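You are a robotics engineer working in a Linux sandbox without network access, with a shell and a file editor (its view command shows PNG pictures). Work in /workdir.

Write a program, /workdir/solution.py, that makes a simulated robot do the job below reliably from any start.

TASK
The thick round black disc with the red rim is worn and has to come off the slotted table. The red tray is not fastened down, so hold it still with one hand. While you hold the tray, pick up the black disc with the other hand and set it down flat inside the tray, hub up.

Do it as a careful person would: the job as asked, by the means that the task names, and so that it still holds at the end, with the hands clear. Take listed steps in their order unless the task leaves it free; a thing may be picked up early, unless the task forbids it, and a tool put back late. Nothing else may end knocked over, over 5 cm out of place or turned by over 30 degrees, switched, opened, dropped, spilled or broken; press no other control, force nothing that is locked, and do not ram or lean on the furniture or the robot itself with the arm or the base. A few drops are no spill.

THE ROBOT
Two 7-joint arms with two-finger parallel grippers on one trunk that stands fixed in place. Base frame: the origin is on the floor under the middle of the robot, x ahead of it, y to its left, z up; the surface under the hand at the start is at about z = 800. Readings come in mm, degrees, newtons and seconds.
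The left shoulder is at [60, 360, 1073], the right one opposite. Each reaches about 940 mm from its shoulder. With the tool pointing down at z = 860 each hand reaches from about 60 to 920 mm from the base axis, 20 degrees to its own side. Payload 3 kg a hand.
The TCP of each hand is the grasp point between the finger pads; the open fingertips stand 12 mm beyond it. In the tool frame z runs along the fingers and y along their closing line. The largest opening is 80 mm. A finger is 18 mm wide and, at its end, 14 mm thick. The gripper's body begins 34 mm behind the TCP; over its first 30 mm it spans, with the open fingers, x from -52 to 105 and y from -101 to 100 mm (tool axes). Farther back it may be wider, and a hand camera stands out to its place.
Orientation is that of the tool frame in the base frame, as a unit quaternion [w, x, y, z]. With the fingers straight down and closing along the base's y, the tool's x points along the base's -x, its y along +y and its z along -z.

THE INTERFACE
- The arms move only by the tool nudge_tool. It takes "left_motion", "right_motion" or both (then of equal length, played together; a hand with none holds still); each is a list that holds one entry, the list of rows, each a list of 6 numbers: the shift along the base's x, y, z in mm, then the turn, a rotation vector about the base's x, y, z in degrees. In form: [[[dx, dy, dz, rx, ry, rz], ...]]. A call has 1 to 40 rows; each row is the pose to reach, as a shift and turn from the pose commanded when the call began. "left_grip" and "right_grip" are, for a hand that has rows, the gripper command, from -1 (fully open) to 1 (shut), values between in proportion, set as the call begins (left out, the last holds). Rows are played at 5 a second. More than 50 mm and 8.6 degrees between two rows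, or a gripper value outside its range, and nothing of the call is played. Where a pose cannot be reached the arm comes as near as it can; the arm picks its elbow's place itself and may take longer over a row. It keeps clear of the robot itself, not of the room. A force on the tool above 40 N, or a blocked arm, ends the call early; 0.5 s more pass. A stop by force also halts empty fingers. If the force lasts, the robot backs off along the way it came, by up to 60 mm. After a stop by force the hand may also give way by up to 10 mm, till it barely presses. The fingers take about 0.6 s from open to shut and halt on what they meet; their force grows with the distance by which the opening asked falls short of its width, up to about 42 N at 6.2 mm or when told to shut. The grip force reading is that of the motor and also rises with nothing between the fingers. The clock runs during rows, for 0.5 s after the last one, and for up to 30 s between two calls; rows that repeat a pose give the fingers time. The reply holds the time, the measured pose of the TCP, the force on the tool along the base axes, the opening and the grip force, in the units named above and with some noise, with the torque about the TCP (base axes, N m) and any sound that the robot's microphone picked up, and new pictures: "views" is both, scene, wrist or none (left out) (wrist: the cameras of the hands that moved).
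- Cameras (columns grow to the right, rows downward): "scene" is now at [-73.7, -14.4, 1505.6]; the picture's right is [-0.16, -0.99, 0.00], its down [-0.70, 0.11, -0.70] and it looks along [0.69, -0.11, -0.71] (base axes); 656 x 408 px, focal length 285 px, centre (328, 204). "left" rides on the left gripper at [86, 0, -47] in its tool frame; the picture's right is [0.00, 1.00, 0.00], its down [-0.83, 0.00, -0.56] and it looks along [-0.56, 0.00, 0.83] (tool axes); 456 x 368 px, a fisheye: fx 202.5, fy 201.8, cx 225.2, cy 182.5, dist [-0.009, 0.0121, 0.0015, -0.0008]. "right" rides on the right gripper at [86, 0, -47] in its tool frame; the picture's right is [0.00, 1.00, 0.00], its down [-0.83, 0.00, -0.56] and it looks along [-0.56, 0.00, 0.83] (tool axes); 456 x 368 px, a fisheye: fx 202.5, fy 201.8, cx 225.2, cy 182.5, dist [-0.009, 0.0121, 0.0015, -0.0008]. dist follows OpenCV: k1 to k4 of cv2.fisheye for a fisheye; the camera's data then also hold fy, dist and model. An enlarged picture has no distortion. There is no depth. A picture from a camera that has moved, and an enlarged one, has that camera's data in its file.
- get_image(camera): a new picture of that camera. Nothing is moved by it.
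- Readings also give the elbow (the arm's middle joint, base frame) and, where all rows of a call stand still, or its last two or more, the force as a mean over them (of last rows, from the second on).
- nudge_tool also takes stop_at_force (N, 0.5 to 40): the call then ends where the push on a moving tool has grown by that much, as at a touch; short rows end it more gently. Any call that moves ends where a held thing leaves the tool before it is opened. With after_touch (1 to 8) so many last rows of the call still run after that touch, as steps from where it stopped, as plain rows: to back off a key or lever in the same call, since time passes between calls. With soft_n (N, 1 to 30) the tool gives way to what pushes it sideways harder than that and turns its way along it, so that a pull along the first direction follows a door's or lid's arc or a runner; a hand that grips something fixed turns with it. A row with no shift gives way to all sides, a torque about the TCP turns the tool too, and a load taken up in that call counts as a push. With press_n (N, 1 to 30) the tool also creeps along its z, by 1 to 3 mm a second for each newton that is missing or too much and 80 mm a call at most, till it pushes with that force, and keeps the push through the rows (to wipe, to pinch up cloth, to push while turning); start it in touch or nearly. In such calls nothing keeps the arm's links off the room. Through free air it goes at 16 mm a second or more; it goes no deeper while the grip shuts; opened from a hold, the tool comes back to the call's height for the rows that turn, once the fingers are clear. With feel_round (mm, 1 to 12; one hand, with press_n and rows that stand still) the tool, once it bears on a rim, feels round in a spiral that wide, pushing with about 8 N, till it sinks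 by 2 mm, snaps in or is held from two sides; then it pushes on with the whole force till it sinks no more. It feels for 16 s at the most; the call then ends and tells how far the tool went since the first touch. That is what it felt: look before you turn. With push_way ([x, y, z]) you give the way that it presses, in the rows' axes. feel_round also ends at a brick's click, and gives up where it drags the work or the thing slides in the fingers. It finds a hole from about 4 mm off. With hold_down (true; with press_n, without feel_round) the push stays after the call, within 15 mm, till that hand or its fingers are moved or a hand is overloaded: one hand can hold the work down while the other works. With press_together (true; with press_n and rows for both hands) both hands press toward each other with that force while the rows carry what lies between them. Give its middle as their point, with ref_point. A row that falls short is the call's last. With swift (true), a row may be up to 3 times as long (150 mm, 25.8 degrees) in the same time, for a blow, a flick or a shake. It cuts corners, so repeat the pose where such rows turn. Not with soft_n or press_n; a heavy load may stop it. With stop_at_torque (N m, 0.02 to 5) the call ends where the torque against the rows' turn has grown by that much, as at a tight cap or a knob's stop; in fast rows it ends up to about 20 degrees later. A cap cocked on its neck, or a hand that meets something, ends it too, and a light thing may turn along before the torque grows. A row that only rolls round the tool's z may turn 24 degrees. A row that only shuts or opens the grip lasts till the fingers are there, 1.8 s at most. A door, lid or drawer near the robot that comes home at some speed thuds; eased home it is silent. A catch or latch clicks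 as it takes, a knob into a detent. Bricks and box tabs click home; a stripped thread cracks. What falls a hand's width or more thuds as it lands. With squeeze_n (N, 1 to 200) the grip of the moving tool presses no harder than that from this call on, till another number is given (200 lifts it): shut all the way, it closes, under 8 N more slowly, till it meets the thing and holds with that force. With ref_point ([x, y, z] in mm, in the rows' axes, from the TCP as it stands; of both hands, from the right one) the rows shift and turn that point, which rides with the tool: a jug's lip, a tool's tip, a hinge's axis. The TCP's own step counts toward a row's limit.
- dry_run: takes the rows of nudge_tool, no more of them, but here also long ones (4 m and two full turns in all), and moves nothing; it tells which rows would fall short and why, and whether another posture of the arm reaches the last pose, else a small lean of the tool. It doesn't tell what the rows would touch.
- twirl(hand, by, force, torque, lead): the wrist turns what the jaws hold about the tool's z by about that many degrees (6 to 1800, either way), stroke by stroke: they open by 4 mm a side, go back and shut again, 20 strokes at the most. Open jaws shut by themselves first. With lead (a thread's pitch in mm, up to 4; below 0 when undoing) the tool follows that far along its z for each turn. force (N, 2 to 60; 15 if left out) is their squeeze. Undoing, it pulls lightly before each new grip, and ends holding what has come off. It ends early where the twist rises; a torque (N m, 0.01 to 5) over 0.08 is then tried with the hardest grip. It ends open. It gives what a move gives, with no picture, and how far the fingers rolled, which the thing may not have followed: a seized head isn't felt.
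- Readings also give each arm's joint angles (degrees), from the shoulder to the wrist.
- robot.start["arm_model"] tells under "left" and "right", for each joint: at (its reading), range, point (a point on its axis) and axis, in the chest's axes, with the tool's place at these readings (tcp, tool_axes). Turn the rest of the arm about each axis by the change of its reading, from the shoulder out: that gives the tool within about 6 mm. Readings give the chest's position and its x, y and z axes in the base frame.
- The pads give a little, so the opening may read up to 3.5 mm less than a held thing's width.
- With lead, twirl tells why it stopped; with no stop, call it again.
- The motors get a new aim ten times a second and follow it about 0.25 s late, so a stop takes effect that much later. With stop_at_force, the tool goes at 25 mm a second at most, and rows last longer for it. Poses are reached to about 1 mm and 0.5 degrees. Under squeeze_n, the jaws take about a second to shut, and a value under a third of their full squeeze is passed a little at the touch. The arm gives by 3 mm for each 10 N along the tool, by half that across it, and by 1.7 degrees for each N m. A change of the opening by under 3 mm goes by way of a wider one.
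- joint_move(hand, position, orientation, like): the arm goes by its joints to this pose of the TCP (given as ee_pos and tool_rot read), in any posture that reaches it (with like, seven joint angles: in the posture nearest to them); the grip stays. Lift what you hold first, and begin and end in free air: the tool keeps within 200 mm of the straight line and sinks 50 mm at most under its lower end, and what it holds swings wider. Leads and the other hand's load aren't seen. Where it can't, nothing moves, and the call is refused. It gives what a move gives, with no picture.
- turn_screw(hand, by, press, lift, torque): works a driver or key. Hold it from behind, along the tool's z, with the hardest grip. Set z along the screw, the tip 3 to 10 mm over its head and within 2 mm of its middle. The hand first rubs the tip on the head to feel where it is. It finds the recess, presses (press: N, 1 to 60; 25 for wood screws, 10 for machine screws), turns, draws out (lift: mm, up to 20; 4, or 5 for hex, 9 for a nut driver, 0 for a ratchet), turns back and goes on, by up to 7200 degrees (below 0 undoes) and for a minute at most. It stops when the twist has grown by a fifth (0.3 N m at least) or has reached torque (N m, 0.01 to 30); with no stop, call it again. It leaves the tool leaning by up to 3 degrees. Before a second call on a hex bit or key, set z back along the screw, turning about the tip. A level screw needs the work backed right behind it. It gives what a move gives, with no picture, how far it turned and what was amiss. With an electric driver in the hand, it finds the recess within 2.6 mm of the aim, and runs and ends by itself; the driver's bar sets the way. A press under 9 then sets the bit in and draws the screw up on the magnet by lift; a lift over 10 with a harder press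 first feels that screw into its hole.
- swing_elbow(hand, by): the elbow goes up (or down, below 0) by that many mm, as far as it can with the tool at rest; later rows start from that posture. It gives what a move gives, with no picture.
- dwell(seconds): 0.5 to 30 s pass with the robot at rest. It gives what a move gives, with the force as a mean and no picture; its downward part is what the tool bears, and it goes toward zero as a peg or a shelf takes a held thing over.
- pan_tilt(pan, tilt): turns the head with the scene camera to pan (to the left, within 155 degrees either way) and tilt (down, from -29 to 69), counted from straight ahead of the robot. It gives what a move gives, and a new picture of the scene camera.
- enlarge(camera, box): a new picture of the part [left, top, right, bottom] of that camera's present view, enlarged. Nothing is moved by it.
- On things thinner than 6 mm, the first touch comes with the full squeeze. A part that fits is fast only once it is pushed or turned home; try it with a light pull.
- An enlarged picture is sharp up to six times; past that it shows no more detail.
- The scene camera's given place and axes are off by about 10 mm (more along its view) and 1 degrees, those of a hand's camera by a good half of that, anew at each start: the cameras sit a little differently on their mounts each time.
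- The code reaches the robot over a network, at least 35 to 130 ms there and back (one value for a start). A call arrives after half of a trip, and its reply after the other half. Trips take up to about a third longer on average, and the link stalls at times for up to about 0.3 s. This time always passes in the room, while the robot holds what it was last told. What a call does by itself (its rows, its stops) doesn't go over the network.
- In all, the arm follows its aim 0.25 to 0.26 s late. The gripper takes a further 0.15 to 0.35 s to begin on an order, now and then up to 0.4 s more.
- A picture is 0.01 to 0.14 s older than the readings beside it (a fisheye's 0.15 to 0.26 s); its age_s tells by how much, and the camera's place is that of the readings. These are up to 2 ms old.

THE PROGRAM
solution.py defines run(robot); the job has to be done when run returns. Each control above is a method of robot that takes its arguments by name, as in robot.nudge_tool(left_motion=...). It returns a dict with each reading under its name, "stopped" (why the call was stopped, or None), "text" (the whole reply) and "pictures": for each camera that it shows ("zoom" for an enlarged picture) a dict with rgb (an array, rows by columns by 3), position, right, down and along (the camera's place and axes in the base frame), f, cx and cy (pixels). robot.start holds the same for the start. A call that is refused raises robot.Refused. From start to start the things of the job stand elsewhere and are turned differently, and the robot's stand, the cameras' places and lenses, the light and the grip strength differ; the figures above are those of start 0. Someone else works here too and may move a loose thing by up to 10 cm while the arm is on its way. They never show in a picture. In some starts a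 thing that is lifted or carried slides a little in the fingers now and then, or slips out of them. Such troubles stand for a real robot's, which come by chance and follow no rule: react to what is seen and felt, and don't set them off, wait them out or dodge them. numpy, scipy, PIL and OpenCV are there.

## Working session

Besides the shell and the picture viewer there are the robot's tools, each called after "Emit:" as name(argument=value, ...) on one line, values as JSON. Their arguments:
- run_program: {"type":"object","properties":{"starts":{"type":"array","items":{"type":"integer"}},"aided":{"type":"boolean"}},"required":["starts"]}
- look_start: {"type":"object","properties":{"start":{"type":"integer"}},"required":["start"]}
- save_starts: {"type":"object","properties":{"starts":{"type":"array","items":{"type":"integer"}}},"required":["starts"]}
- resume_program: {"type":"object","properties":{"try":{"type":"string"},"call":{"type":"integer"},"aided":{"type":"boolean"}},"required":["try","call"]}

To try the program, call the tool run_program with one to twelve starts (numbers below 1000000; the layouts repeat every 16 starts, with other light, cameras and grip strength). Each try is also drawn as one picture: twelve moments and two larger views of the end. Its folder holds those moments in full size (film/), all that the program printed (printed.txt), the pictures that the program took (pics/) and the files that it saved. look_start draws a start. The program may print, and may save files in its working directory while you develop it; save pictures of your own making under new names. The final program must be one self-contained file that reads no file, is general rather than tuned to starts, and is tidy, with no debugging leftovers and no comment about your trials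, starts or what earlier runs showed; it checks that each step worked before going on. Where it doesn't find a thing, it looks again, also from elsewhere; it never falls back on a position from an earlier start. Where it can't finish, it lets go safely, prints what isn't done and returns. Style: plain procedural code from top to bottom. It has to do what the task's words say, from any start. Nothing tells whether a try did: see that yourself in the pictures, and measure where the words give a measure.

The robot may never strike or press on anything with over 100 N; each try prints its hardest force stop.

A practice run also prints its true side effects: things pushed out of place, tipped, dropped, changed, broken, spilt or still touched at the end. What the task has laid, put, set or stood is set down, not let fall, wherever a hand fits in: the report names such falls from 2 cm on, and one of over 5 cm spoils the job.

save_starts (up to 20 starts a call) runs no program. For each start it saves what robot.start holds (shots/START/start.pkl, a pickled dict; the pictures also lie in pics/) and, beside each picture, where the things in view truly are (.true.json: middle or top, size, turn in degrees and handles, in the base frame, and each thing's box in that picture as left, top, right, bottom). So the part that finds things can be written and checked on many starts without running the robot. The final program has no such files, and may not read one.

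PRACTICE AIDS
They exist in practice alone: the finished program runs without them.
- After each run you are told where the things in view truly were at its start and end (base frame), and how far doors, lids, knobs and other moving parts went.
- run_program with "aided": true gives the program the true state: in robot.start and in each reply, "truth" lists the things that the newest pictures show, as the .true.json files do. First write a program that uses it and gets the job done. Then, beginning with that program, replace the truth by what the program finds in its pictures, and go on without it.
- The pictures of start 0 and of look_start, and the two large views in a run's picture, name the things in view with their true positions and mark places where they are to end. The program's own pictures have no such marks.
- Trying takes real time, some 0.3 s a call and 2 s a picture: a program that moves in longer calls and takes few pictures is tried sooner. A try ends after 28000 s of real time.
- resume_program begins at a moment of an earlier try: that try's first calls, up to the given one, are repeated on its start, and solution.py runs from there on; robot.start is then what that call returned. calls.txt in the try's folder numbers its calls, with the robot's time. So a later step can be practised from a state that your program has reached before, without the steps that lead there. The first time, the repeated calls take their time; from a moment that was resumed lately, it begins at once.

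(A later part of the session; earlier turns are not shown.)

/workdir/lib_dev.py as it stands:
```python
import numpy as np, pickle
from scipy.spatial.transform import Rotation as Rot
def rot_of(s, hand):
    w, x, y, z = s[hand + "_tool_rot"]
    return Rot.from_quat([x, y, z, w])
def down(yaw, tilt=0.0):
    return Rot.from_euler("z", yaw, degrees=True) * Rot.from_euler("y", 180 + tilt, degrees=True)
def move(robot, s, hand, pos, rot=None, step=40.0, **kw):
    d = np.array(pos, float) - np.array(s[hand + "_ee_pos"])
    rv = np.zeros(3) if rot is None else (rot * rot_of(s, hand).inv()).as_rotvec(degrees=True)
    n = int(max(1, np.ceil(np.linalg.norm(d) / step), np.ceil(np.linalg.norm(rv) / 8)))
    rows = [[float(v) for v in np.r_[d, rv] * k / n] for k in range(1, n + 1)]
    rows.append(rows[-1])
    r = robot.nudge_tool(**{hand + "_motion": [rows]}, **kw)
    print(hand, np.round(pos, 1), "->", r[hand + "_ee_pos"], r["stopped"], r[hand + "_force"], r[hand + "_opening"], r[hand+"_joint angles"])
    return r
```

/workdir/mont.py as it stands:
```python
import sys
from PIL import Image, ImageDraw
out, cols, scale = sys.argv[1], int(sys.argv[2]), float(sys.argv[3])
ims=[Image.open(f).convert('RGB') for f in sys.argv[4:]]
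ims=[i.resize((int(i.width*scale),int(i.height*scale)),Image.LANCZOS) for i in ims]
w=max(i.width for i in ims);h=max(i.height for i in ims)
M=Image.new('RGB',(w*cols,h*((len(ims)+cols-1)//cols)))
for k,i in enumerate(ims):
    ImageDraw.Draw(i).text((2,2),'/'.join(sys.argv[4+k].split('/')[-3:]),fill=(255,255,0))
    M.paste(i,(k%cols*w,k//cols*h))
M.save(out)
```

View /workdir/pics/a.png

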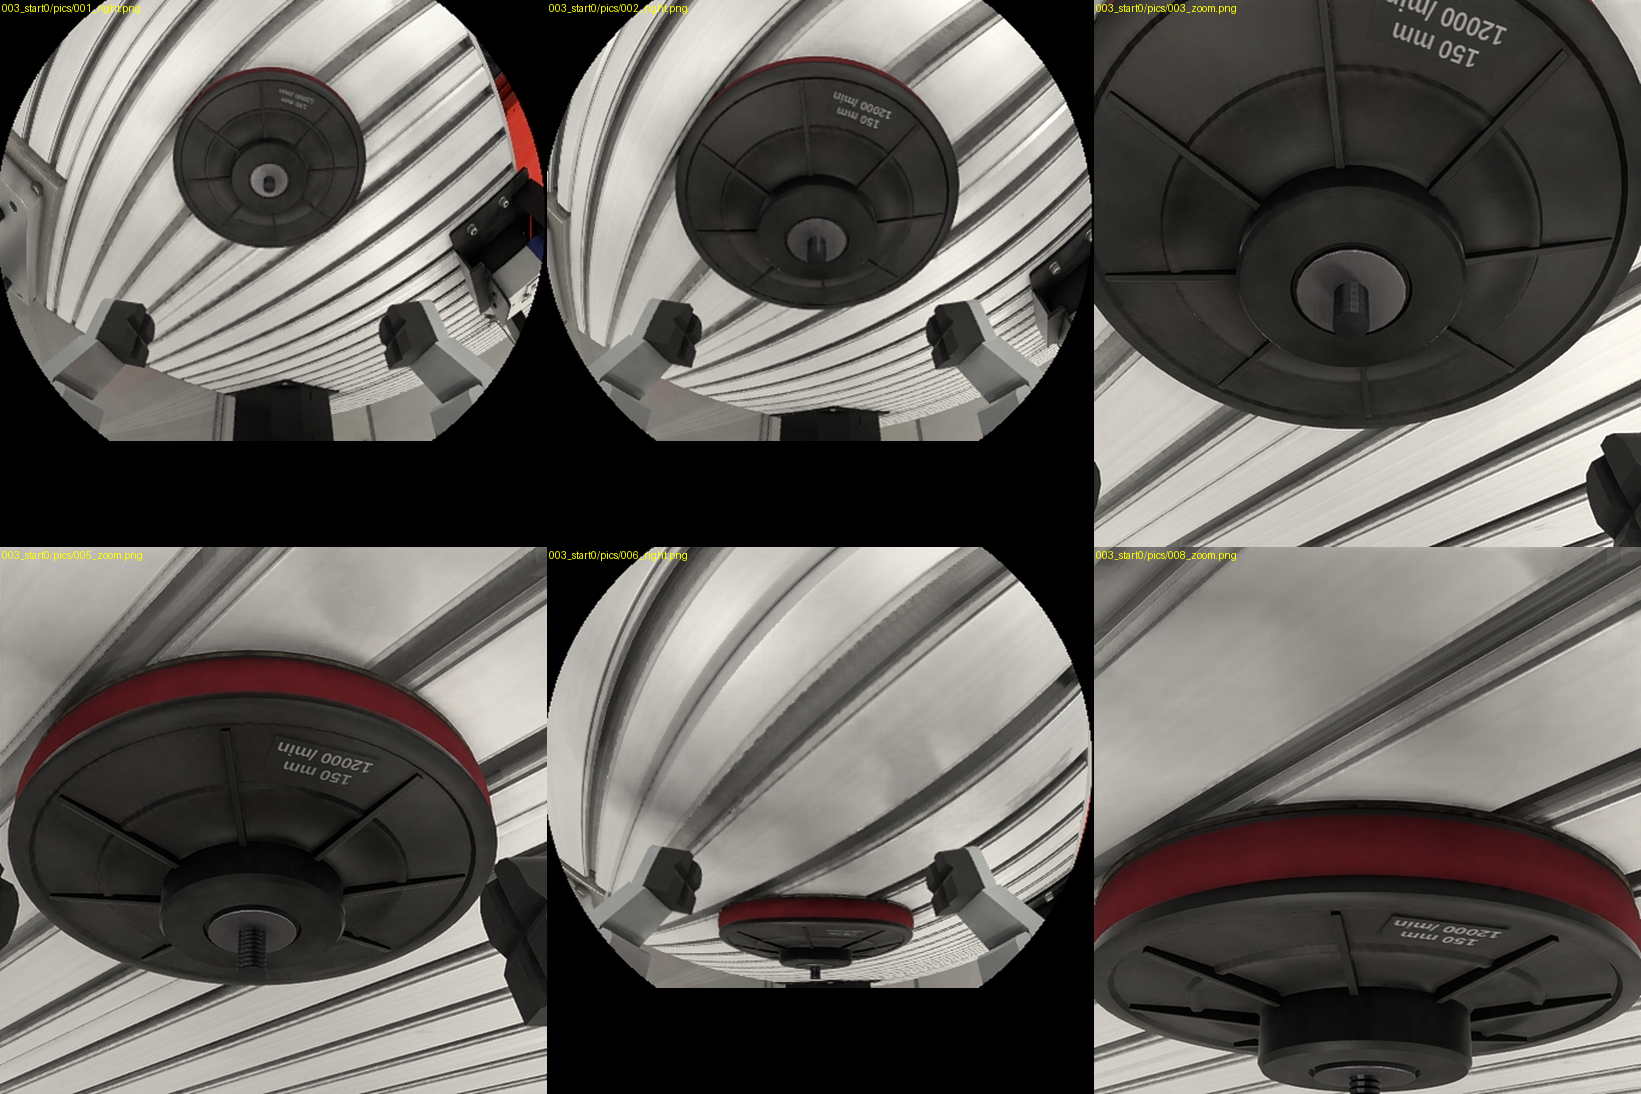

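View /workdir/pics/b.png

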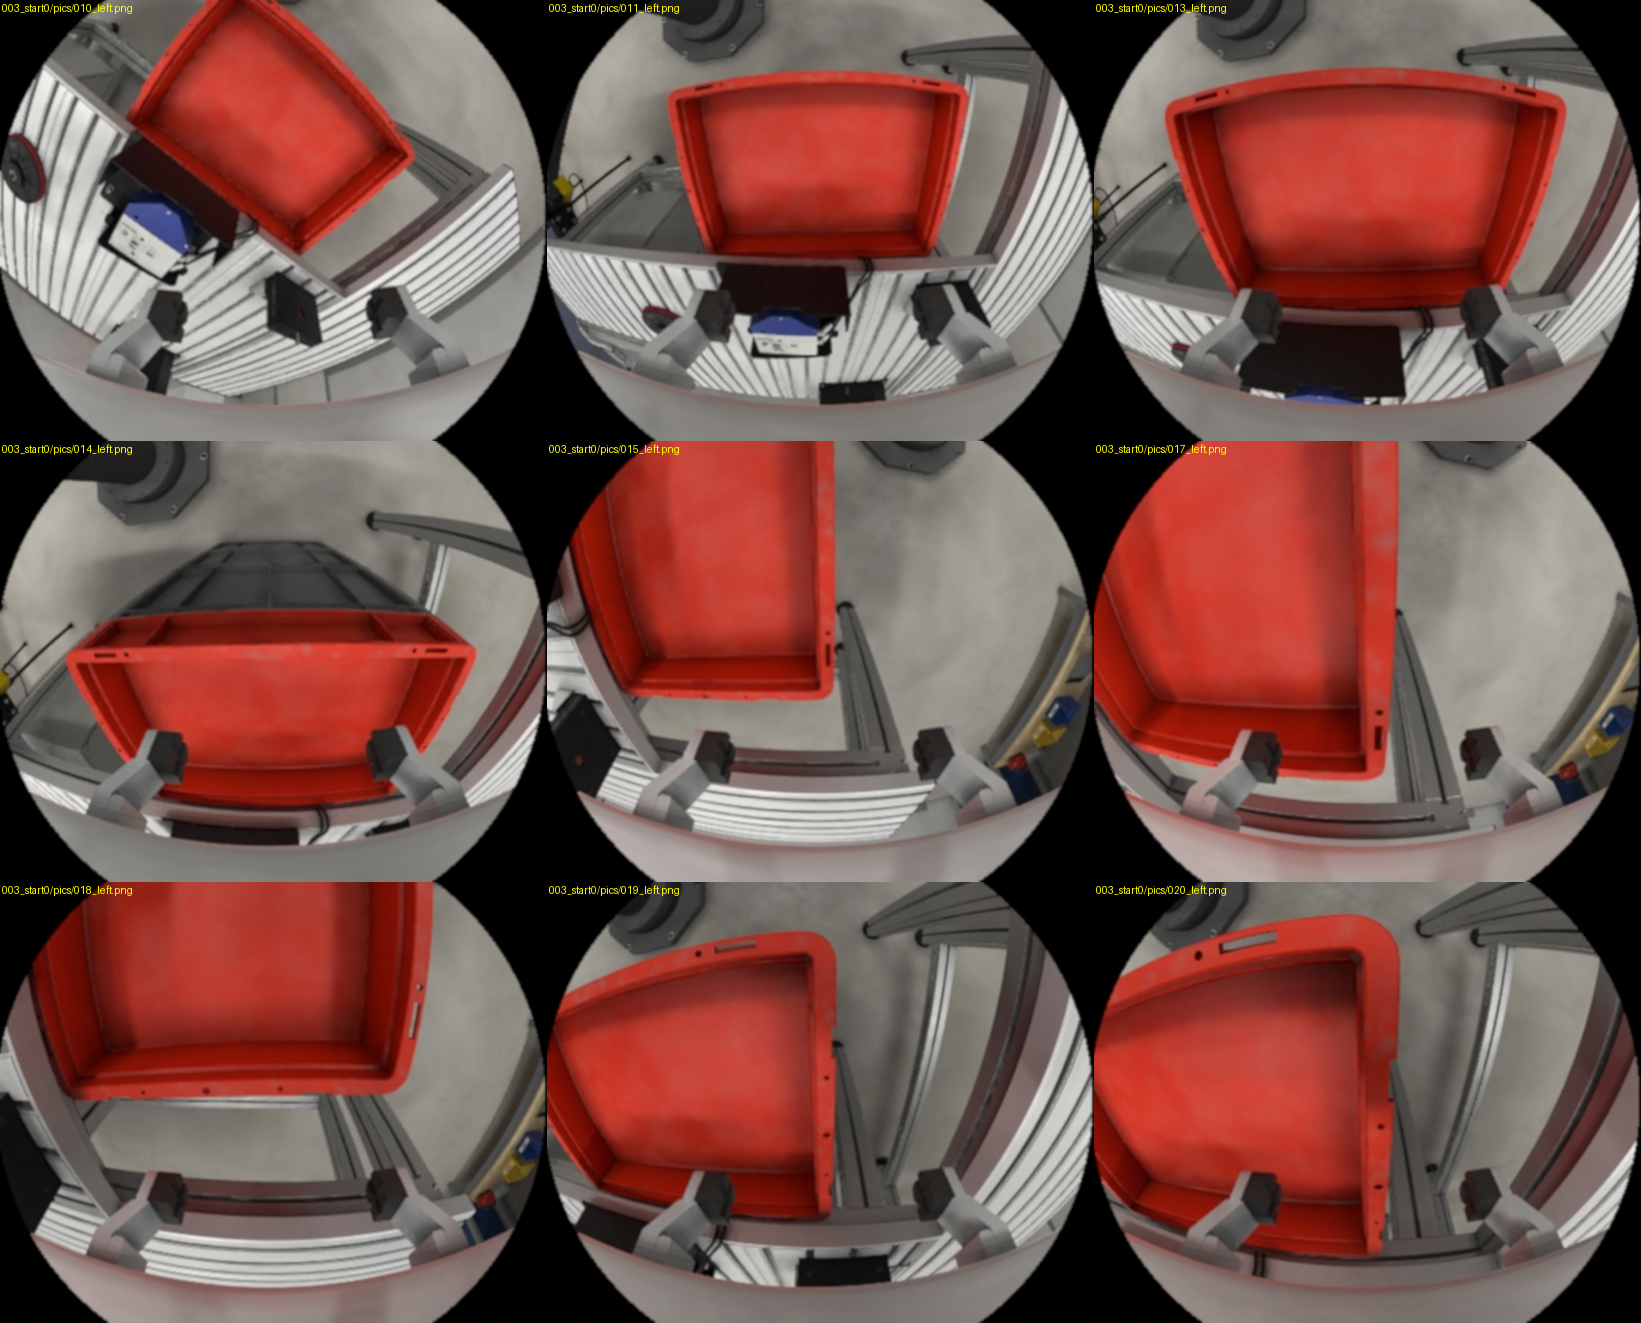

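```bash
cd /workdir; cat > geo.py <<'EOF'
import json, numpy as np, cv2
from PIL import Image
def load(f):
    p=json.load(open(f.replace('.png','.json')))
    p={k:(np.array(v) if isinstance(v,list) else v) for k,v in p.items()}
    p['rgb']=np.array(Image.open(f).convert('RGB')); return p
def project(p,P):
    R=np.array([p['right'],p['down'],p['along']])
    q=(np.asarray(P,float)-p['position'])@R.T
    if p.get('model')=='fisheye':
        r=np.hypot(q[...,0],q[...,1])+1e-9; th=np.arctan2(r,q[...,2]); k=p['dist']
        d=th*(1+k[0]*th**2+k[1]*th**4+k[2]*th**6+k[3]*th**8)/r
    else: d=1/q[...,2]
    return np.stack([p['cx']+p['f']*q[...,0]*d,p['cy']+p.get('fy',p['f'])*q[...,1]*d],-1)
def ray(p,uv):
    uv=np.asarray(uv,float)
    x=(uv[...,0]-p['cx'])/p['f'];y=(uv[...,1]-p['cy'])/p.get('fy',p['f'])
    if p.get('model')=='fisheye':
        r=np.hypot(x,y)+1e-9; th=r.copy(); k=p['dist']
        for _ in range(8): th=r/(1+k[0]*th**2+k[1]*th**4+k[2]*th**6+k[3]*th**8)
        q=np.stack([x/r*np.sin(th),y/r*np.sin(th),np.cos(th)],-1)
    else: q=np.stack([x,y,np.ones_like(x)],-1)
    return q@np.array([p['right'],p['down'],p['along']])
def plane(p,O,U,V,us,vs):
    P=np.array(O)+us[None,:,None]*np.array(U)+vs[:,None,None]*np.array(V)
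    m=project(p,P).astype(np.float32)
    return cv2.remap(p['rgb'],m[...,0],m[...,1],cv2.INTER_CUBIC)
def grid(im,us,vs,step):
    im=im.copy()
    for i,u in enumerate(us):
        if abs(u/step-round(u/step))<1e-6:
            im[:,i]=im[:,i]*0.6+np.array([0,100,0]); cv2.putText(im,str(int(round(u))),(i,10),0,0.33,(255,255,0))
    for i,u in enumerate(vs):
        if abs(u/step-round(u/step))<1e-6:
            im[i]=im[i]*0.6+np.array([0,100,0]); cv2.putText(im,str(int(round(u))),(0,i),0,0.33,(255,255,0))
    return im
EOF
python3 -c "
from geo import *
P='runs/003_start0/pics/'
out=[]
for f in ['008_zoom','005_zoom','006_right']:
    p=load(P+f+'.png'); p['rgb']=(255*(p['rgb']/255)**0.6).astype(np.uint8)
    us=np.arange(-90,90,0.125); vs=np.arange(865,790,-0.125)
    out.append(grid(plane(p,[640,-503,0],[0,1,0],[0,0,1],us,vs),us,vs,10))
Image.fromarray(np.vstack(out)).save('pics/a.png')
u=np.array([np.cos(np.radians(47)),np.sin(np.radians(47)),0]);v=np.array([-u[1],u[0],0])
out=[]
for f,z in [('011_left',754),('013_left',754),('010_left',800),('011_left',800)]:
    p=load(P+f+'.png')
    us=np.arange(-300,400,1.); vs=np.arange(-400,250,1.)
    out.append(grid(plane(p,[649,-19,z],u,v,us,vs),us,vs,50))
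Image.fromarray(np.vstack([np.hstack(out[:2]),np.hstack(out[2:])])).save('pics/b.png')
"
```

```text
(no output)
```

View /workdir/pics/a.png

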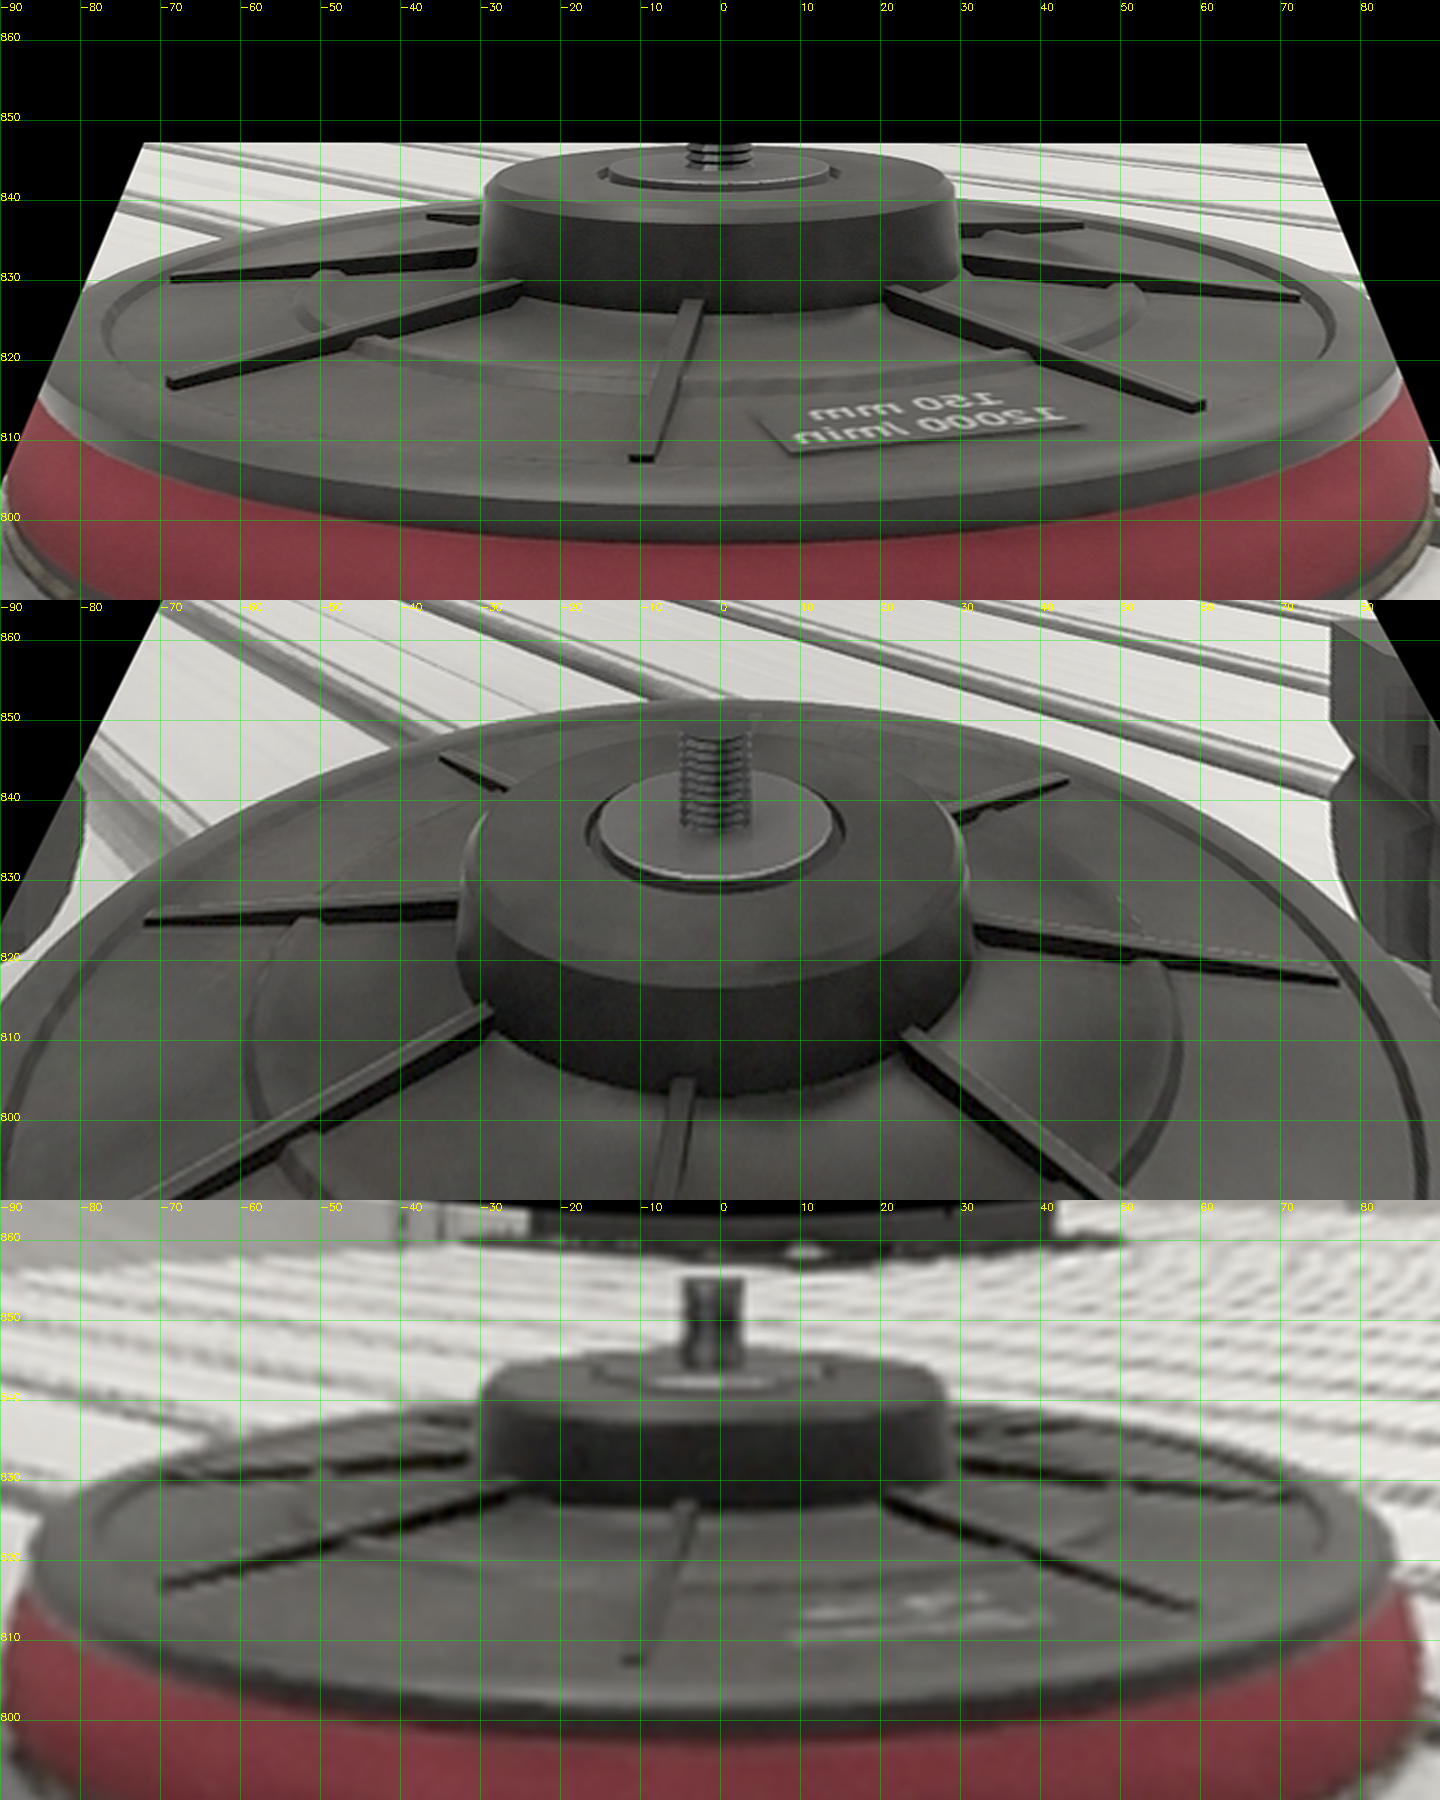

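View /workdir/pics/b.png

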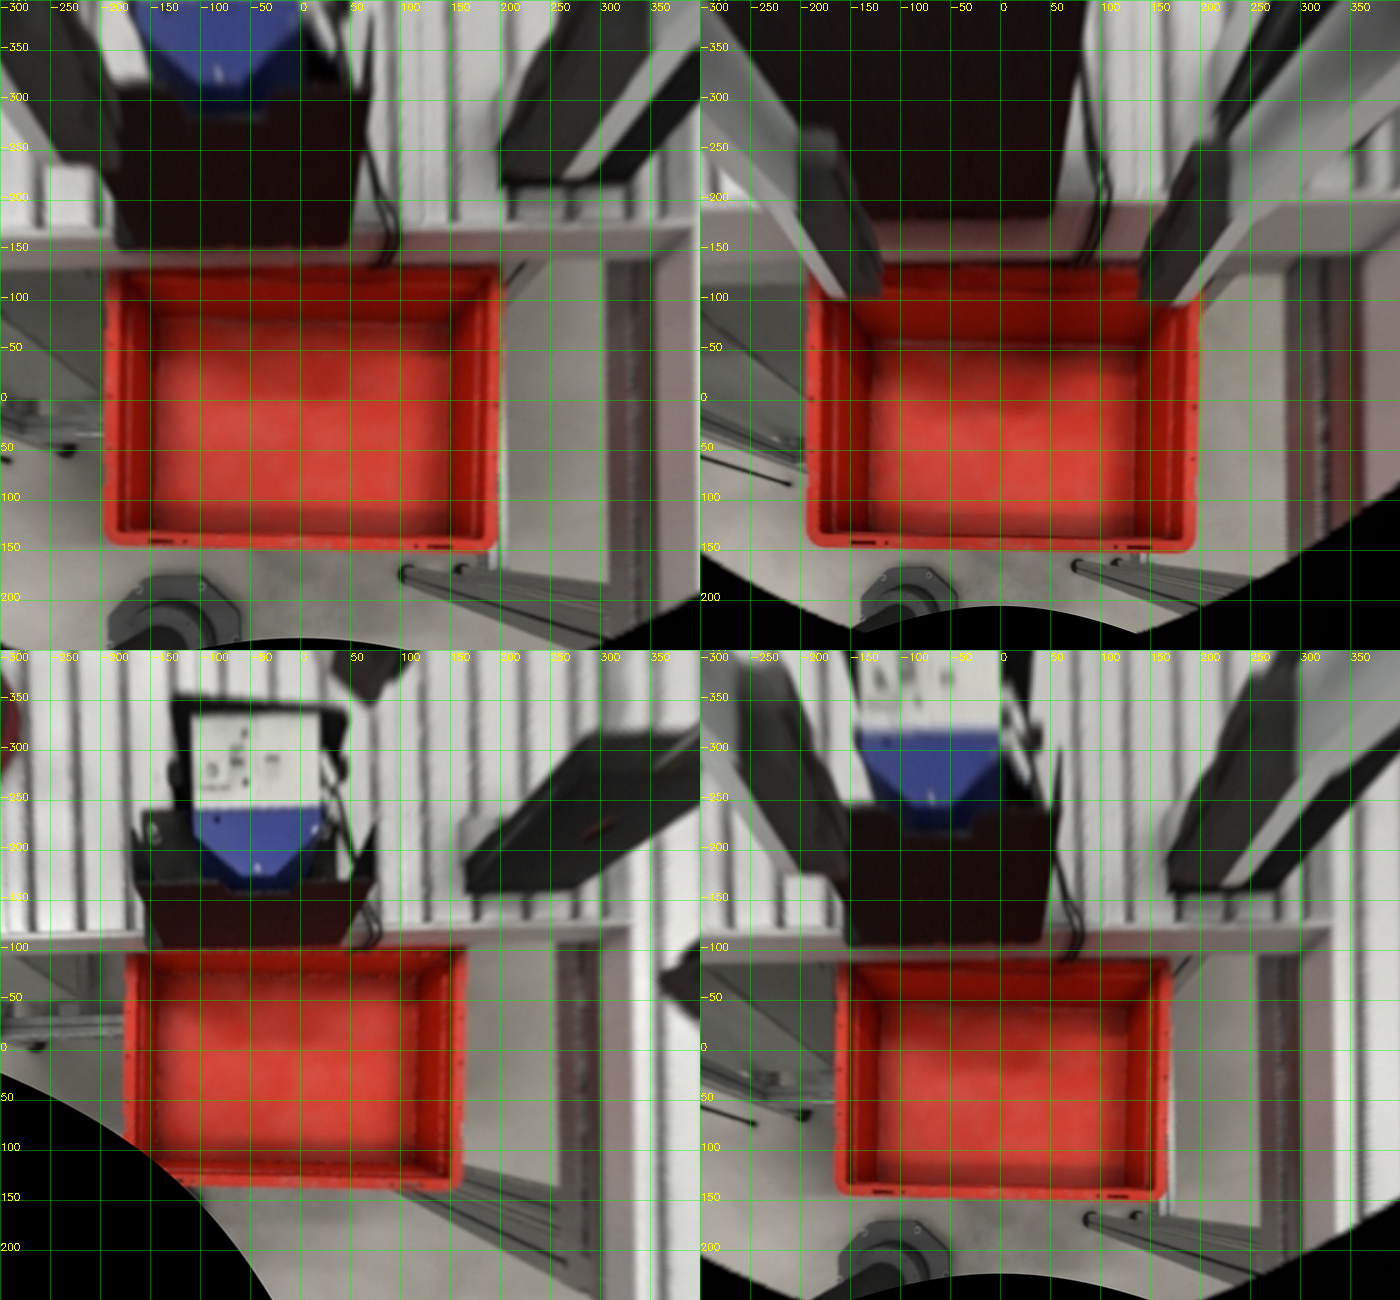

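```bash
cd /workdir; python3 -c "
import pickle,numpy as np
from lib_dev import *
for i in range(16):
    s=pickle.load(open(f'shots/{i}/start.pkl','rb'))
    o=[]
    for h in ['left','right']:
        p=s['pictures'][h];R=rot_of(s,h).inv()
        o.append((np.round(R.apply(p['position']-np.array(s[h+'_ee_pos']))),np.round(R.apply(p['along']),2),p['f'],p['rgb'].shape[:2]))
    print(i,*o[0],*o[1])
"
cat lib_dev.py > solution.py; cat >> solution.py <<'EOF'
def run(robot):
    s = robot.start
    T = {}
    for o in s["truth"]:
        T.setdefault(o["name"], o)
    d = np.array(T["round black disc"]["centre"]); t = np.array(T["red tray"]["centre"])
    u = np.array([np.cos(np.radians(47)), np.sin(np.radians(47)), 0]); v = np.array([-u[1], u[0], 0])
    p = t + 191*u + 40*v
    s = move(robot, s, "left", [p[0], p[1], 950], down(-43))
    s = move(robot, s, "left", [p[0], p[1], 790], down(-43), left_grip=1)
    s = move(robot, s, "left", [p[0], p[1], 790], down(-43))
    s = move(robot, s, "left", [p[0], p[1], 755], down(-43), stop_at_force=3)
    print(s["text"])
    s = move(robot, s, "left", [p[0], p[1], 790], down(-43))
    s = move(robot, s, "left", [p[0], p[1], 790], down(-43), left_grip=-1)
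    s = move(robot, s, "left", [p[0], p[1], 747], down(-43), stop_at_force=5)
    s = move(robot, s, "left", [p[0], p[1], 747], down(-43), views="wrist")
    s = robot.nudge_tool(left_motion=[[[0]*6]*6], left_grip=1, squeeze_n=20, views="both")
    print(s["text"], s["truth"])
    s = move(robot, s, "right", [d[0], d[1], 950], down(0), views="wrist")
    s = move(robot, s, "right", [d[0], d[1], 950], down(137), views="wrist")
    for op in (80, 70, 63):
        s = move(robot, s, "right", [d[0], d[1], 865], down(137), right_grip=1-op/40)
        s = move(robot, s, "right", [d[0], d[1], 865], down(137))
        s = move(robot, s, "right", [d[0], d[1], 825], down(137), step=3, stop_at_force=3)
        s = robot.dwell(seconds=0.5); print("touch", op, s["right_ee_pos"], s["right_force"])
    s = move(robot, s, "right", np.array(s["right_ee_pos"])+[0,0,1], down(137), views="wrist")
    s = robot.nudge_tool(right_motion=[[[0]*6]*5], right_grip=1, views="wrist")
    print(s["text"], s["truth"])
    s = move(robot, s, "right", [d[0], d[1], 970], down(137), views="wrist")
    s = robot.dwell(seconds=1); print(s["text"])
    p = t - 45*u + 25*v
    s = move(robot, s, "right", [p[0], p[1], 970], down(137), views="both")
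    s = move(robot, s, "right", [p[0], p[1], 750], down(137), views="both", step=25)
    s = move(robot, s, "right", [p[0], p[1], 715], down(137), views="both", step=3, stop_at_force=6)
    print(s["text"], s["truth"])
    s = robot.nudge_tool(right_motion=[[[0]*6]*4], right_grip=-1, views="wrist")
    s = move(robot, s, "right", [p[0], p[1], 830], down(137), views="both", step=25)
    s = move(robot, s, "right", [p[0], p[1], 970], down(137), views="both")
    s = robot.nudge_tool(left_motion=[[[0]*6]*4], left_grip=-1)
    s = move(robot, s, "left", np.array(s["left_ee_pos"])+[0,0,150], views="both")
EOF
```

```text
0 [ 85.   0. -47.] [-0.56 -0.    0.83] 202.5 (368, 456) [ 87.   1. -47.] [-0.56 -0.    0.83] 202.5 (368, 456)
1 [ 85.   0. -47.] [-0.56  0.    0.83] 202.5 (368, 456) [ 86.   1. -47.] [-0.56  0.    0.83] 202.5 (368, 456)
2 [ 86.  -1. -47.] [-0.56 -0.    0.83] 202.5 (368, 456) [ 85.   0. -47.] [-0.56  0.    0.83] 202.5 (368, 456)
3 [ 85.  -0. -47.] [-0.56 -0.    0.83] 202.5 (368, 456) [ 86.   1. -47.] [-0.56 -0.    0.83] 202.5 (368, 456)
4 [ 86.   1. -47.] [-0.56  0.    0.83] 202.5 (368, 456) [ 87.  -1. -47.] [-0.56  0.    0.83] 202.5 (368, 456)
5 [ 86.  -1. -48.] [-0.56  0.    0.83] 202.5 (368, 456) [ 84.   1. -47.] [-0.56  0.    0.83] 202.5 (368, 456)
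6 [ 86.   1. -47.] [-0.56 -0.    0.83] 202.5 (368, 456) [ 87.  -1. -47.] [-0.56 -0.    0.83] 202.5 (368, 456)
7 [ 85.  -1. -47.] [-0.56 -0.    0.83] 202.5 (368, 456) [ 86.   1. -47.] [-0.56 -0.    0.83] 202.5 (368, 456)
8 [ 85.   1. -48.] [-0.56 -0.    0.83] 202.5 (368, 456) [ 87.  -0. -47.] [-0.56 -0.    0.83] 202.5 (368, 456)
9 [ 85.  -1. -47.] [-0.56 -0.    0.83] 202.5 (368, 456) [ 86.   1. -47.] [-0.56 -0.    0.83] 202.5 (368, 456)
10 [ 85.  -0. -47.] [-0.56  0.    0.83] 202.5 (368, 456) [ 86.   2. -47.] [-0.56  0.    0.83] 202.5 (368, 456)
11 [ 86.  -1. -47.] [-0.56 -0.    0.83] 202.5 (368, 456) [ 87.   1. -45.] [-0.56 -0.    0.83] 202.5 (368, 456)
12 [ 85.  -1. -47.] [-0.56  0.    0.83] 202.5 (368, 456) [ 86.   2. -47.] [-0.56  0.    0.83] 202.5 (368, 456)
13 [ 86.  -0. -47.] [-0.56  0.    0.83] 202.5 (368, 456) [ 85.   0. -47.] [-0.56 -0.    0.83] 202.5 (368, 456)
14 [ 86.  -1. -47.] [-0.56  0.    0.83] 202.5 (368, 456) [ 84.   1. -47.] [-0.56  0.    0.83] 202.5 (368, 456)
15 [ 86.  -1. -47.] [-0.56 -0.    0.83] 202.5 (368, 456) [ 85.   1. -47.] [-0.56 -0.    0.83] 202.5 (368, 456)
```

Emit:
run_program(starts=[0], aided=true)

```text
start 0: the program crashed; ended at 59 s after 30 calls; force stops 0; side effects: red tray is still touched; round black disc was let fall 3 cm into its place; picture: runs/004_start0/film.png
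truly, at the start (base frame, mm): red tray middle [649.0, -19.0, 717.0], turned 137.0 degrees; round black disc middle [640.0, -503.0, 821.0], turned -140.0 degrees; red tray top [649.0, -19.0, 684.0], turned 137.0 degrees; worn sanding disc middle [640.0, -503.0, 800.0], turned -95.0 degrees; blue clamp jaw middle [715.0, -149.0, 867.0], slid to 0.0 (shut 0.0, open 5.0)
truly, at the end (base frame, mm): red tray middle [649.0, -18.0, 717.0], turned 137.0 degrees; round black disc middle [642.0, -504.0, 821.0], turned -142.0 degrees; red tray top [649.0, -18.0, 684.0], turned 137.0 degrees; blue clamp jaw middle [715.0, -149.0, 867.0], slid to 0.0 (shut 0.0, open 5.0); grey stacking crate middle [650.0, -20.0, 570.0], turned 137.0 degrees
truly, parts that move: blue clamp jaw slides from 0 (shut) to 5 (open) mm: 0 at the start, 0 to 0 on the way, 0 at the end
, -18.0, 684.0], 'size': [250.0, 356.0], 'yaw': 137.0}, {'name': 'grey stacking crate', 'centre': [650.0, -20.0, 570.0], 'size': [298.0, 398.0, 235.0], 'yaw': 137.0, 'tilt': 0, 'foot_top_z': [453.0, 688.0]}, {'name': 'blue clamp jaw', 'centre': [715.0, -149.0, 867.0], 'moves': 'slides', 'axis': [-0.71, 0.71, 0.0], 'now': 0.0, 'shut_open': [0.0, 5.0]}, {'name': 'grey cable connector', 'centre': [564.0, -917.0, 851.0], 'size': [94.0, 48.0, 32.0], 'yaw': 135.0, 'tilt': 0, 'foot_top_z': [835.0, 867.0]}]
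right [ 640. -503.  970.] -> [641.6, -500.9, 969.3] stopped in row 5 (right hand): the held thing left the tool; the commanded pose is now the measured one [0.1, 0.4, -0.3] 0.0 [-25.1, 15.4, 12.0, 114.3, -4.0, 50.9, -147.8]
t: 54.1
left_ee_pos: [750.2, 147.0, 747.5]
left_tool_rot: [-0.002, 0.365, 0.931, -0.002]
left_force: [-1.0, 0.2, 0.3]
left_mean force: [-0.43, 0.44, -0.04]
left_torque: [-0.04, 0.04, 0.06]
left_opening: 18.3
left_finger_force: 20.6
left_joint angles: [16.7, 57.1, 0.5, 79.2, -0.3, 43.9, -25.6]
left_elbow: [358.7, 269.6, 1175.7]
right_ee_pos: [641.5, -500.9, 969.2]
right_tool_rot: [-0.001, 0.93, -0.368, -0.001]
right_force: [-0.9, 0.0, -0.4]
right_mean force: [0.5, 0.0, 0.07]
right_torque: [0.06, -0.01, 0.02]
right_opening: 0.0
right_finger_force: 32.6
right_joint angles: [-25.1, 15.5, 12.0, 114.3, -4.0, 50.9, -147.8]
right_elbow: [211.5, -415.2, 1357.3]
chest position: [0.2, 0.2, 1073.1]
chest axes: [[1.0, 0.0, 0.0], [0.0, 1.0, 0.0], [0.0, 0.0, 1.0]]
head pan, tilt: [-9.0, 45.5]
right [600.  -34.9 970. ] -> [599.5, -34.1, 969.9] None [1.0, -0.2, 0.0] 0.0 [6.8, 22.2, 26.6, 106.6, -11.8, 54.0, -98.1]
right [600.  -34.9 750. ] -> [600.3, -34.9, 937.6] None [-0.2, -0.3, -1.0] 0.0 [7.4, 24.9, 25.7, 107.8, -13.5, 50.4, -97.2]
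Traceback (most recent call last):
  File "solution.py", line 51, in run
    s = move(robot, s, "right", [p[0], p[1], 715], down(137), views="both", step=3, stop_at_force=6)
  File "solution.py", line 14, in move
    r = robot.nudge_tool(**{hand + "_motion": [rows]}, **kw)
Refused: the rows must be a list of 1 to 40 entries
```

```bash
cd /workdir; grep -vE "^(chest|head|left_elbow|right_elbow|left_joint|left_torque|left_tool)" runs/004_start0/printed.txt | cut -c1-420 | head -90; cat runs/004_start0/calls.txt | tr '\n' ';'; ls runs/004_start0/pics/*.png
```

```text
left [750. 148. 950.] -> [749.9, 149.8, 946.9] None [-0.8, 0.0, 0.4] 79.8 [17.2, 37.8, -0.4, 81.7, 0.4, 60.5, -26.3]
left [750. 148. 790.] -> [749.5, 146.4, 790.7] None [-1.2, -0.4, 0.0] 0.0 [17.2, 51.7, 0.1, 82.2, -0.2, 45.9, -25.7]
left [750. 148. 790.] -> [750.1, 147.9, 791.2] None [0.3, -0.1, 0.6] 0.0 [17.0, 51.9, 0.1, 81.7, -0.1, 46.7, -25.9]
left [750. 148. 755.] -> [749.6, 148.4, 766.7] stopped in row 1 (left hand): the force on the tool changed by as much as was asked; the commanded pose now lies on the row's line, as far along as the tool got [0.2, -0.8, 0.2] 0.0 [16.9, 54.5, 0.2, 81.0, -0.3, 44.3, -25.8]
t: 7.7
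left_ee_pos: [749.6, 148.4, 766.7]
left_force: [0.2, -0.8, 0.2]
left_opening: 0.0
left_finger_force: 32.2
right_ee_pos: [491.6, -357.1, 1039.4]
right_tool_rot: [0.0, 0.0, 1.0, 0.0]
right_force: [0.6, -0.2, 0.4]
right_torque: [0.0, 0.03, 0.03]
right_opening: 79.8
right_finger_force: 0.1
right_joint angles: [0.2, -17.8, 0.2, 142.8, 0.1, 55.0, 0.3]
left joints allow a turn about the tool's z of: [200.0, -160.0]
stopped in row 1 (left hand): the force on the tool changed by as much as was asked; the commanded pose now lies on the row's line, as far along as the tool got
left [750. 148. 790.] -> [750.7, 147.0, 790.2] None [-0.7, -0.1, 0.7] 0.0 [17.0, 51.9, 0.2, 81.8, -0.3, 46.0, -25.7]
left [750. 148. 790.] -> [749.9, 148.2, 790.5] None [0.0, 0.9, 0.5] 79.7 [16.8, 51.9, 0.3, 81.8, -0.3, 46.5, -25.8]
left [750. 148. 747.] -> [750.2, 148.7, 747.5] None [-0.7, 0.0, 0.7] 79.7 [16.7, 57.0, 0.4, 79.4, -0.4, 43.8, -25.8]
left [750. 148. 747.] -> [750.0, 147.6, 747.5] None [-0.3, -0.5, -0.4] 79.7 [16.8, 57.0, 0.4, 79.3, -0.4, 43.8, -25.7]
t: 19.5
left_ee_pos: [750.2, 147.1, 747.6]
left_force: [0.4, 0.0, 2.1]
left_mean force: [-0.14, -0.07, 0.23]
left_opening: 18.3
left_finger_force: 21.0
right_ee_pos: [491.6, -357.1, 1039.5]
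right_tool_rot: [0.0, 0.0, 1.0, 0.0]
right_force: [0.2, 0.4, -0.5]
right_mean force: [0.01, -0.11, 0.06]
right_torque: [-0.01, -0.02, -0.01]
right_opening: 79.8
right_finger_force: 0.0
right_joint angles: [0.2, -17.8, 0.2, 142.8, 0.1, 55.0, 0.3]
left joints allow a turn about the tool's z of: [200.0, -160.0]
right [ 640. -503.  950.] -> [639.4, -504.8, 949.1] None [0.3, 0.0, -0.3] 79.8 [-7.3, 16.7, -7.0, 115.4, 2.7, 48.0, -15.9]
right [ 640. -503.  950.] -> [640.0, -501.3, 950.9] None [0.0, 0.0, 0.4] 79.8 [-23.2, 16.6, 10.0, 115.6, -4.1, 48.1, -147.8]
right [ 640. -503.  865.] -> [640.9, -503.7, 864.6] None [-0.5, -0.3, 0.4] 79.8 [-23.1, 25.6, 9.3, 116.6, -5.9, 38.5, -147.3]
right [ 640. -503.  865.] -> [639.7, -502.6, 864.5] None [-0.3, -0.2, 0.9] 79.8 [-22.6, 25.3, 8.9, 117.3, -6.4, 37.5, -146.2]
right [ 640. -503.  825.] -> [640.2, -502.4, 828.8] stopped in row 15 (right hand): the force on the tool changed by as much as was asked; the commanded pose now lies on the row's line, as far along as the tool got [0.1, 0.3, 0.6] 79.8 [-22.2, 29.7, 8.4, 116.5, -7.6, 34.5, -145.4]
touch 80 [640.3, -502.4, 828.9] [-0.3, -0.8, 0.4]
right [ 640. -503.  865.] -> [639.7, -503.8, 864.7] None [0.5, -0.2, -1.0] 70.0 [-23.1, 25.4, 9.3, 116.9, -6.6, 38.3, -146.2]
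right [ 640. -503.  865.] -> [639.8, -502.5, 864.7] None [0.7, 0.2, 0.4] 70.0 [-23.1, 25.3, 9.4, 117.2, -6.7, 37.8, -146.4]
right [ 640. -503.  825.] -> [640.2, -501.9, 828.5] stopped in row 15 (right hand): the force on the tool changed by as much as was asked; the commanded pose now lies on the row's line, as far along as the tool got [-0.5, -0.3, 0.2] 70.0 [-22.6, 29.6, 8.8, 116.8, -7.9, 34.0, -145.5]
touch 70 [640.2, -502.0, 828.5] [-0.1, -0.1, 0.2]
right [ 640. -503.  865.] -> [641.6, -503.9, 864.6] None [0.0, -0.4, -0.7] 63.0 [-23.4, 25.6, 9.7, 116.7, -7.0, 38.0, -146.3]
right [ 640. -503.  865.] -> [639.7, -502.6, 865.2] None [-0.2, 0.4, 1.1] 63.0 [-23.8, 25.5, 10.1, 116.8, -6.3, 38.7, -146.8]
right [ 640. -503.  825.] -> [638.4, -502.8, 828.8] stopped in row 15 (right hand): the force on the tool changed by as much as was asked; the commanded pose now lies on the row's line, as far along as the tool got [0.8, 0.8, 0.6] 63.0 [-23.1, 29.5, 9.1, 117.1, -8.2, 33.9, -145.5]
touch 63 [638.3, -502.9, 828.8] [0.0, 0.0, 1.1]
right [ 638.3 -502.9  829.8] -> [638.3, -502.8, 829.6] None [-0.2, 0.6, -0.2] 63.0 [-23.1, 29.4, 9.1, 117.1, -8.2, 34.0, -145.5]
t: 50.4
left_ee_pos: [750.3, 147.0, 747.5]
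left_force: [-0.5, 0.5, 1.0]
left_mean force: [0.06, 0.62, 0.19]
left_opening: 18.3
left_finger_force: 21.2
right_ee_pos: [638.3, -503.0, 829.6]
right_tool_rot: [0.001, 0.931, -0.366, 0.002]
right_force: [-0.5, -0.2, 0.0]
right_mean force: [-0.07, 0.07, -0.04]
right_torque: [-0.03, -0.02, 0.0]
right_opening: 53.1
right_finger_force: 42.0
right_joint angles: [-23.1, 29.4, 9.1, 117.1, -8.2, 34.0, -145.5]
right joints allow a turn about the tool's z of: [300.0, -90.0]
right [ 640. -503.  970.] -> [641.6, -500.9, 969.3] stopped in row 5 (right hand): the held thing left the tool; the commanded pose is now the measured one [0.1, 0.4, -0.3] 0.0 [-25.1, 15.4, 12.0, 114.3, -4.0, 50.9, -147.8]
t: 54.1
left_ee_pos: [750.2, 147.0, 747.5]
left_force: [-1.0, 0.2, 0.3]
left_mean force: [-0.43, 0.44, -0.04]
left_opening: 18.3
left_finger_force: 20.6
right_ee_pos: [641.5, -500.9, 969.2]
right_tool_rot: [-0.001, 0.93, -0.368, -0.001]
right_force: [-0.9, 0.0, -0.4]
right_mean force: [0.5, 0.0, 0.07]
right_torque: [0.06, -0.01, 0.02]
right_opening: 0.0
right_finger_force: 32.6
right_joint angles: [-25.1, 15.5, 12.0, 114.3, -4.0, 50.9, -147.8]
right [600.  -34.9 970. ] -> [599.5, -34.1, 969.9] None [1.0, -0.2, 0.0] 0.0 [6.8, 22.2, 26.6, 106.6, -11.8, 54.0, -98.1]
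right [600.  -34.9 750. ] -> [600.3, -34.9, 937.6] None [-0.2, -0.3, -1.0] 0.0 [7.4, 24.9, 25.7, 107.8, -13.5, 50.4, -97.2]
Traceback (most recent call last):
  File "solution.py", line 51, in run
1 3.0 s nudge_tool;2 4.6 s nudge_tool;3 5.6 s nudge_tool;4 7.7 s nudge_tool;5 8.7 s nudge_tool;6 10.2 s nudge_tool;7 12.8 s nudge_tool;8 13.9 s nudge_tool;9 19.5 s nudge_tool;10 21.6 s nudge_tool;11 26.0 s nudge_tool;12 27.4 s nudge_tool;13 28.5 s nudge_tool;14 32.1 s nudge_tool;15 33.2 s dwell;16 34.8 s nudge_tool;17 35.8 s nudge_tool;18 39.4 s nudge_tool;19 40.5 s dwell;20 41.6 s nudge_tool;21 42.6 s nudge_tool;22 46.2 s nudge_tool;23 47.3 s dwell;24 48.4 s nudge_tool;25 50.4 s nudge_tool;26 52.5 s nudge_tool;27 54.1 s dwell;28 57.3 s nudge_tool;29 58.4 s nudge_tool;runs/004_start0/pics/000_left.png
runs/004_start0/pics/000_right.png
runs/004_start0/pics/000_scene.png
runs/004_start0/pics/010_left.png
runs/004_start0/pics/011_left.png
runs/004_start0/pics/011_scene.png
runs/004_start0/pics/012_right.png
runs/004_start0/pics/013_right.png
runs/004_start0/pics/030_right.png
runs/004_start0/pics/031_right.png
runs/004_start0/pics/032_right.png
runs/004_start0/pics/035_right.png
runs/004_start0/pics/035_scene.png
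runs/004_start0/pics/036_right.png
runs/004_start0/pics/036_scene.png
```

```bash
cd /workdir; P=runs/004_start0/pics; python3 mont.py pics/a.png 3 1.0 $P/011_left.png $P/013_right.png $P/031_right.png $P/032_right.png $P/036_right.png $P/036_scene.png; grep -n "round black" runs/004_start0/printed.txt | cut -c1-900
```

```text
53:head pan, tilt: [-9.0, 45.5] [{'name': 'red tray', 'centre': [650.0, -18.0, 717.0], 'size': [298.0, 398.0, 75.0], 'yaw': 137.0, 'tilt': 0, 'foot_top_z': [679.0, 754.0]}, {'name': 'round black disc', 'centre': [640.0, -503.0, 821.0], 'size': [149.0, 149.0, 39.0], 'yaw': -140.0, 'tilt': 0, 'foot_top_z': [801.0, 840.0]}, {'name': 'red tray', 'top': [650.0, -18.0, 684.0], 'size': [250.0, 356.0], 'yaw': 137.0}, {'name': 'grey stacking crate', 'centre': [650.0, -20.0, 570.0], 'size': [298.0, 398.0, 235.0], 'yaw': 137.0, 'tilt': 0, 'foot_top_z': [453.0, 688.0]}, {'name': 'worn sanding disc', 'centre': [640.0, -503.0, 800.0], 'size': [150.0, 150.0, 1.0], 'yaw': -95.0, 'tilt': 180, 'foot_top_z': [800.0, 801.0]}, {'name': 'blue clamp jaw', 'centre': [715.0, -149.0, 867.0], 'moves': 'slides', 'axis': [-0.71, 0.71, 0.0], 'now': 0.0, 'shut_open': [0.0, 5.0]}]
91:head pan, tilt: [-9.0, 45.5] [{'name': 'red tray', 'centre': [649.0, -18.0, 717.0], 'size': [298.0, 398.0, 75.0], 'yaw': 137.0, 'tilt': 0, 'foot_top_z': [679.0, 754.0]}, {'name': 'round black disc', 'centre': [640.0, -504.0, 821.0], 'size': [149.0, 149.0, 39.0], 'yaw': -140.0, 'tilt': 0, 'foot_top_z': [801.0, 840.0]}, {'name': 'red tray', 'top': [649.0, -18.0, 684.0], 'size': [250.0, 356.0], 'yaw': 137.0}, {'name': 'grey stacking crate', 'centre': [650.0, -20.0, 570.0], 'size': [298.0, 398.0, 235.0], 'yaw': 137.0, 'tilt': 0, 'foot_top_z': [453.0, 688.0]}, {'name': 'blue clamp jaw', 'centre': [715.0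, -149.0, 867.0], 'moves': 'slides', 'axis': [-0.71, 0.71, 0.0], 'now': 0.0, 'shut_open': [0.0, 5.0]}, {'name': 'grey cable connector', 'centre': [564.0, -917.0, 851.0], 'size': [94.0, 48.0, 32.0], 'yaw': 135.0, 'tilt': 0, 'foot_top_z': [835.0, 867.0]}]
```

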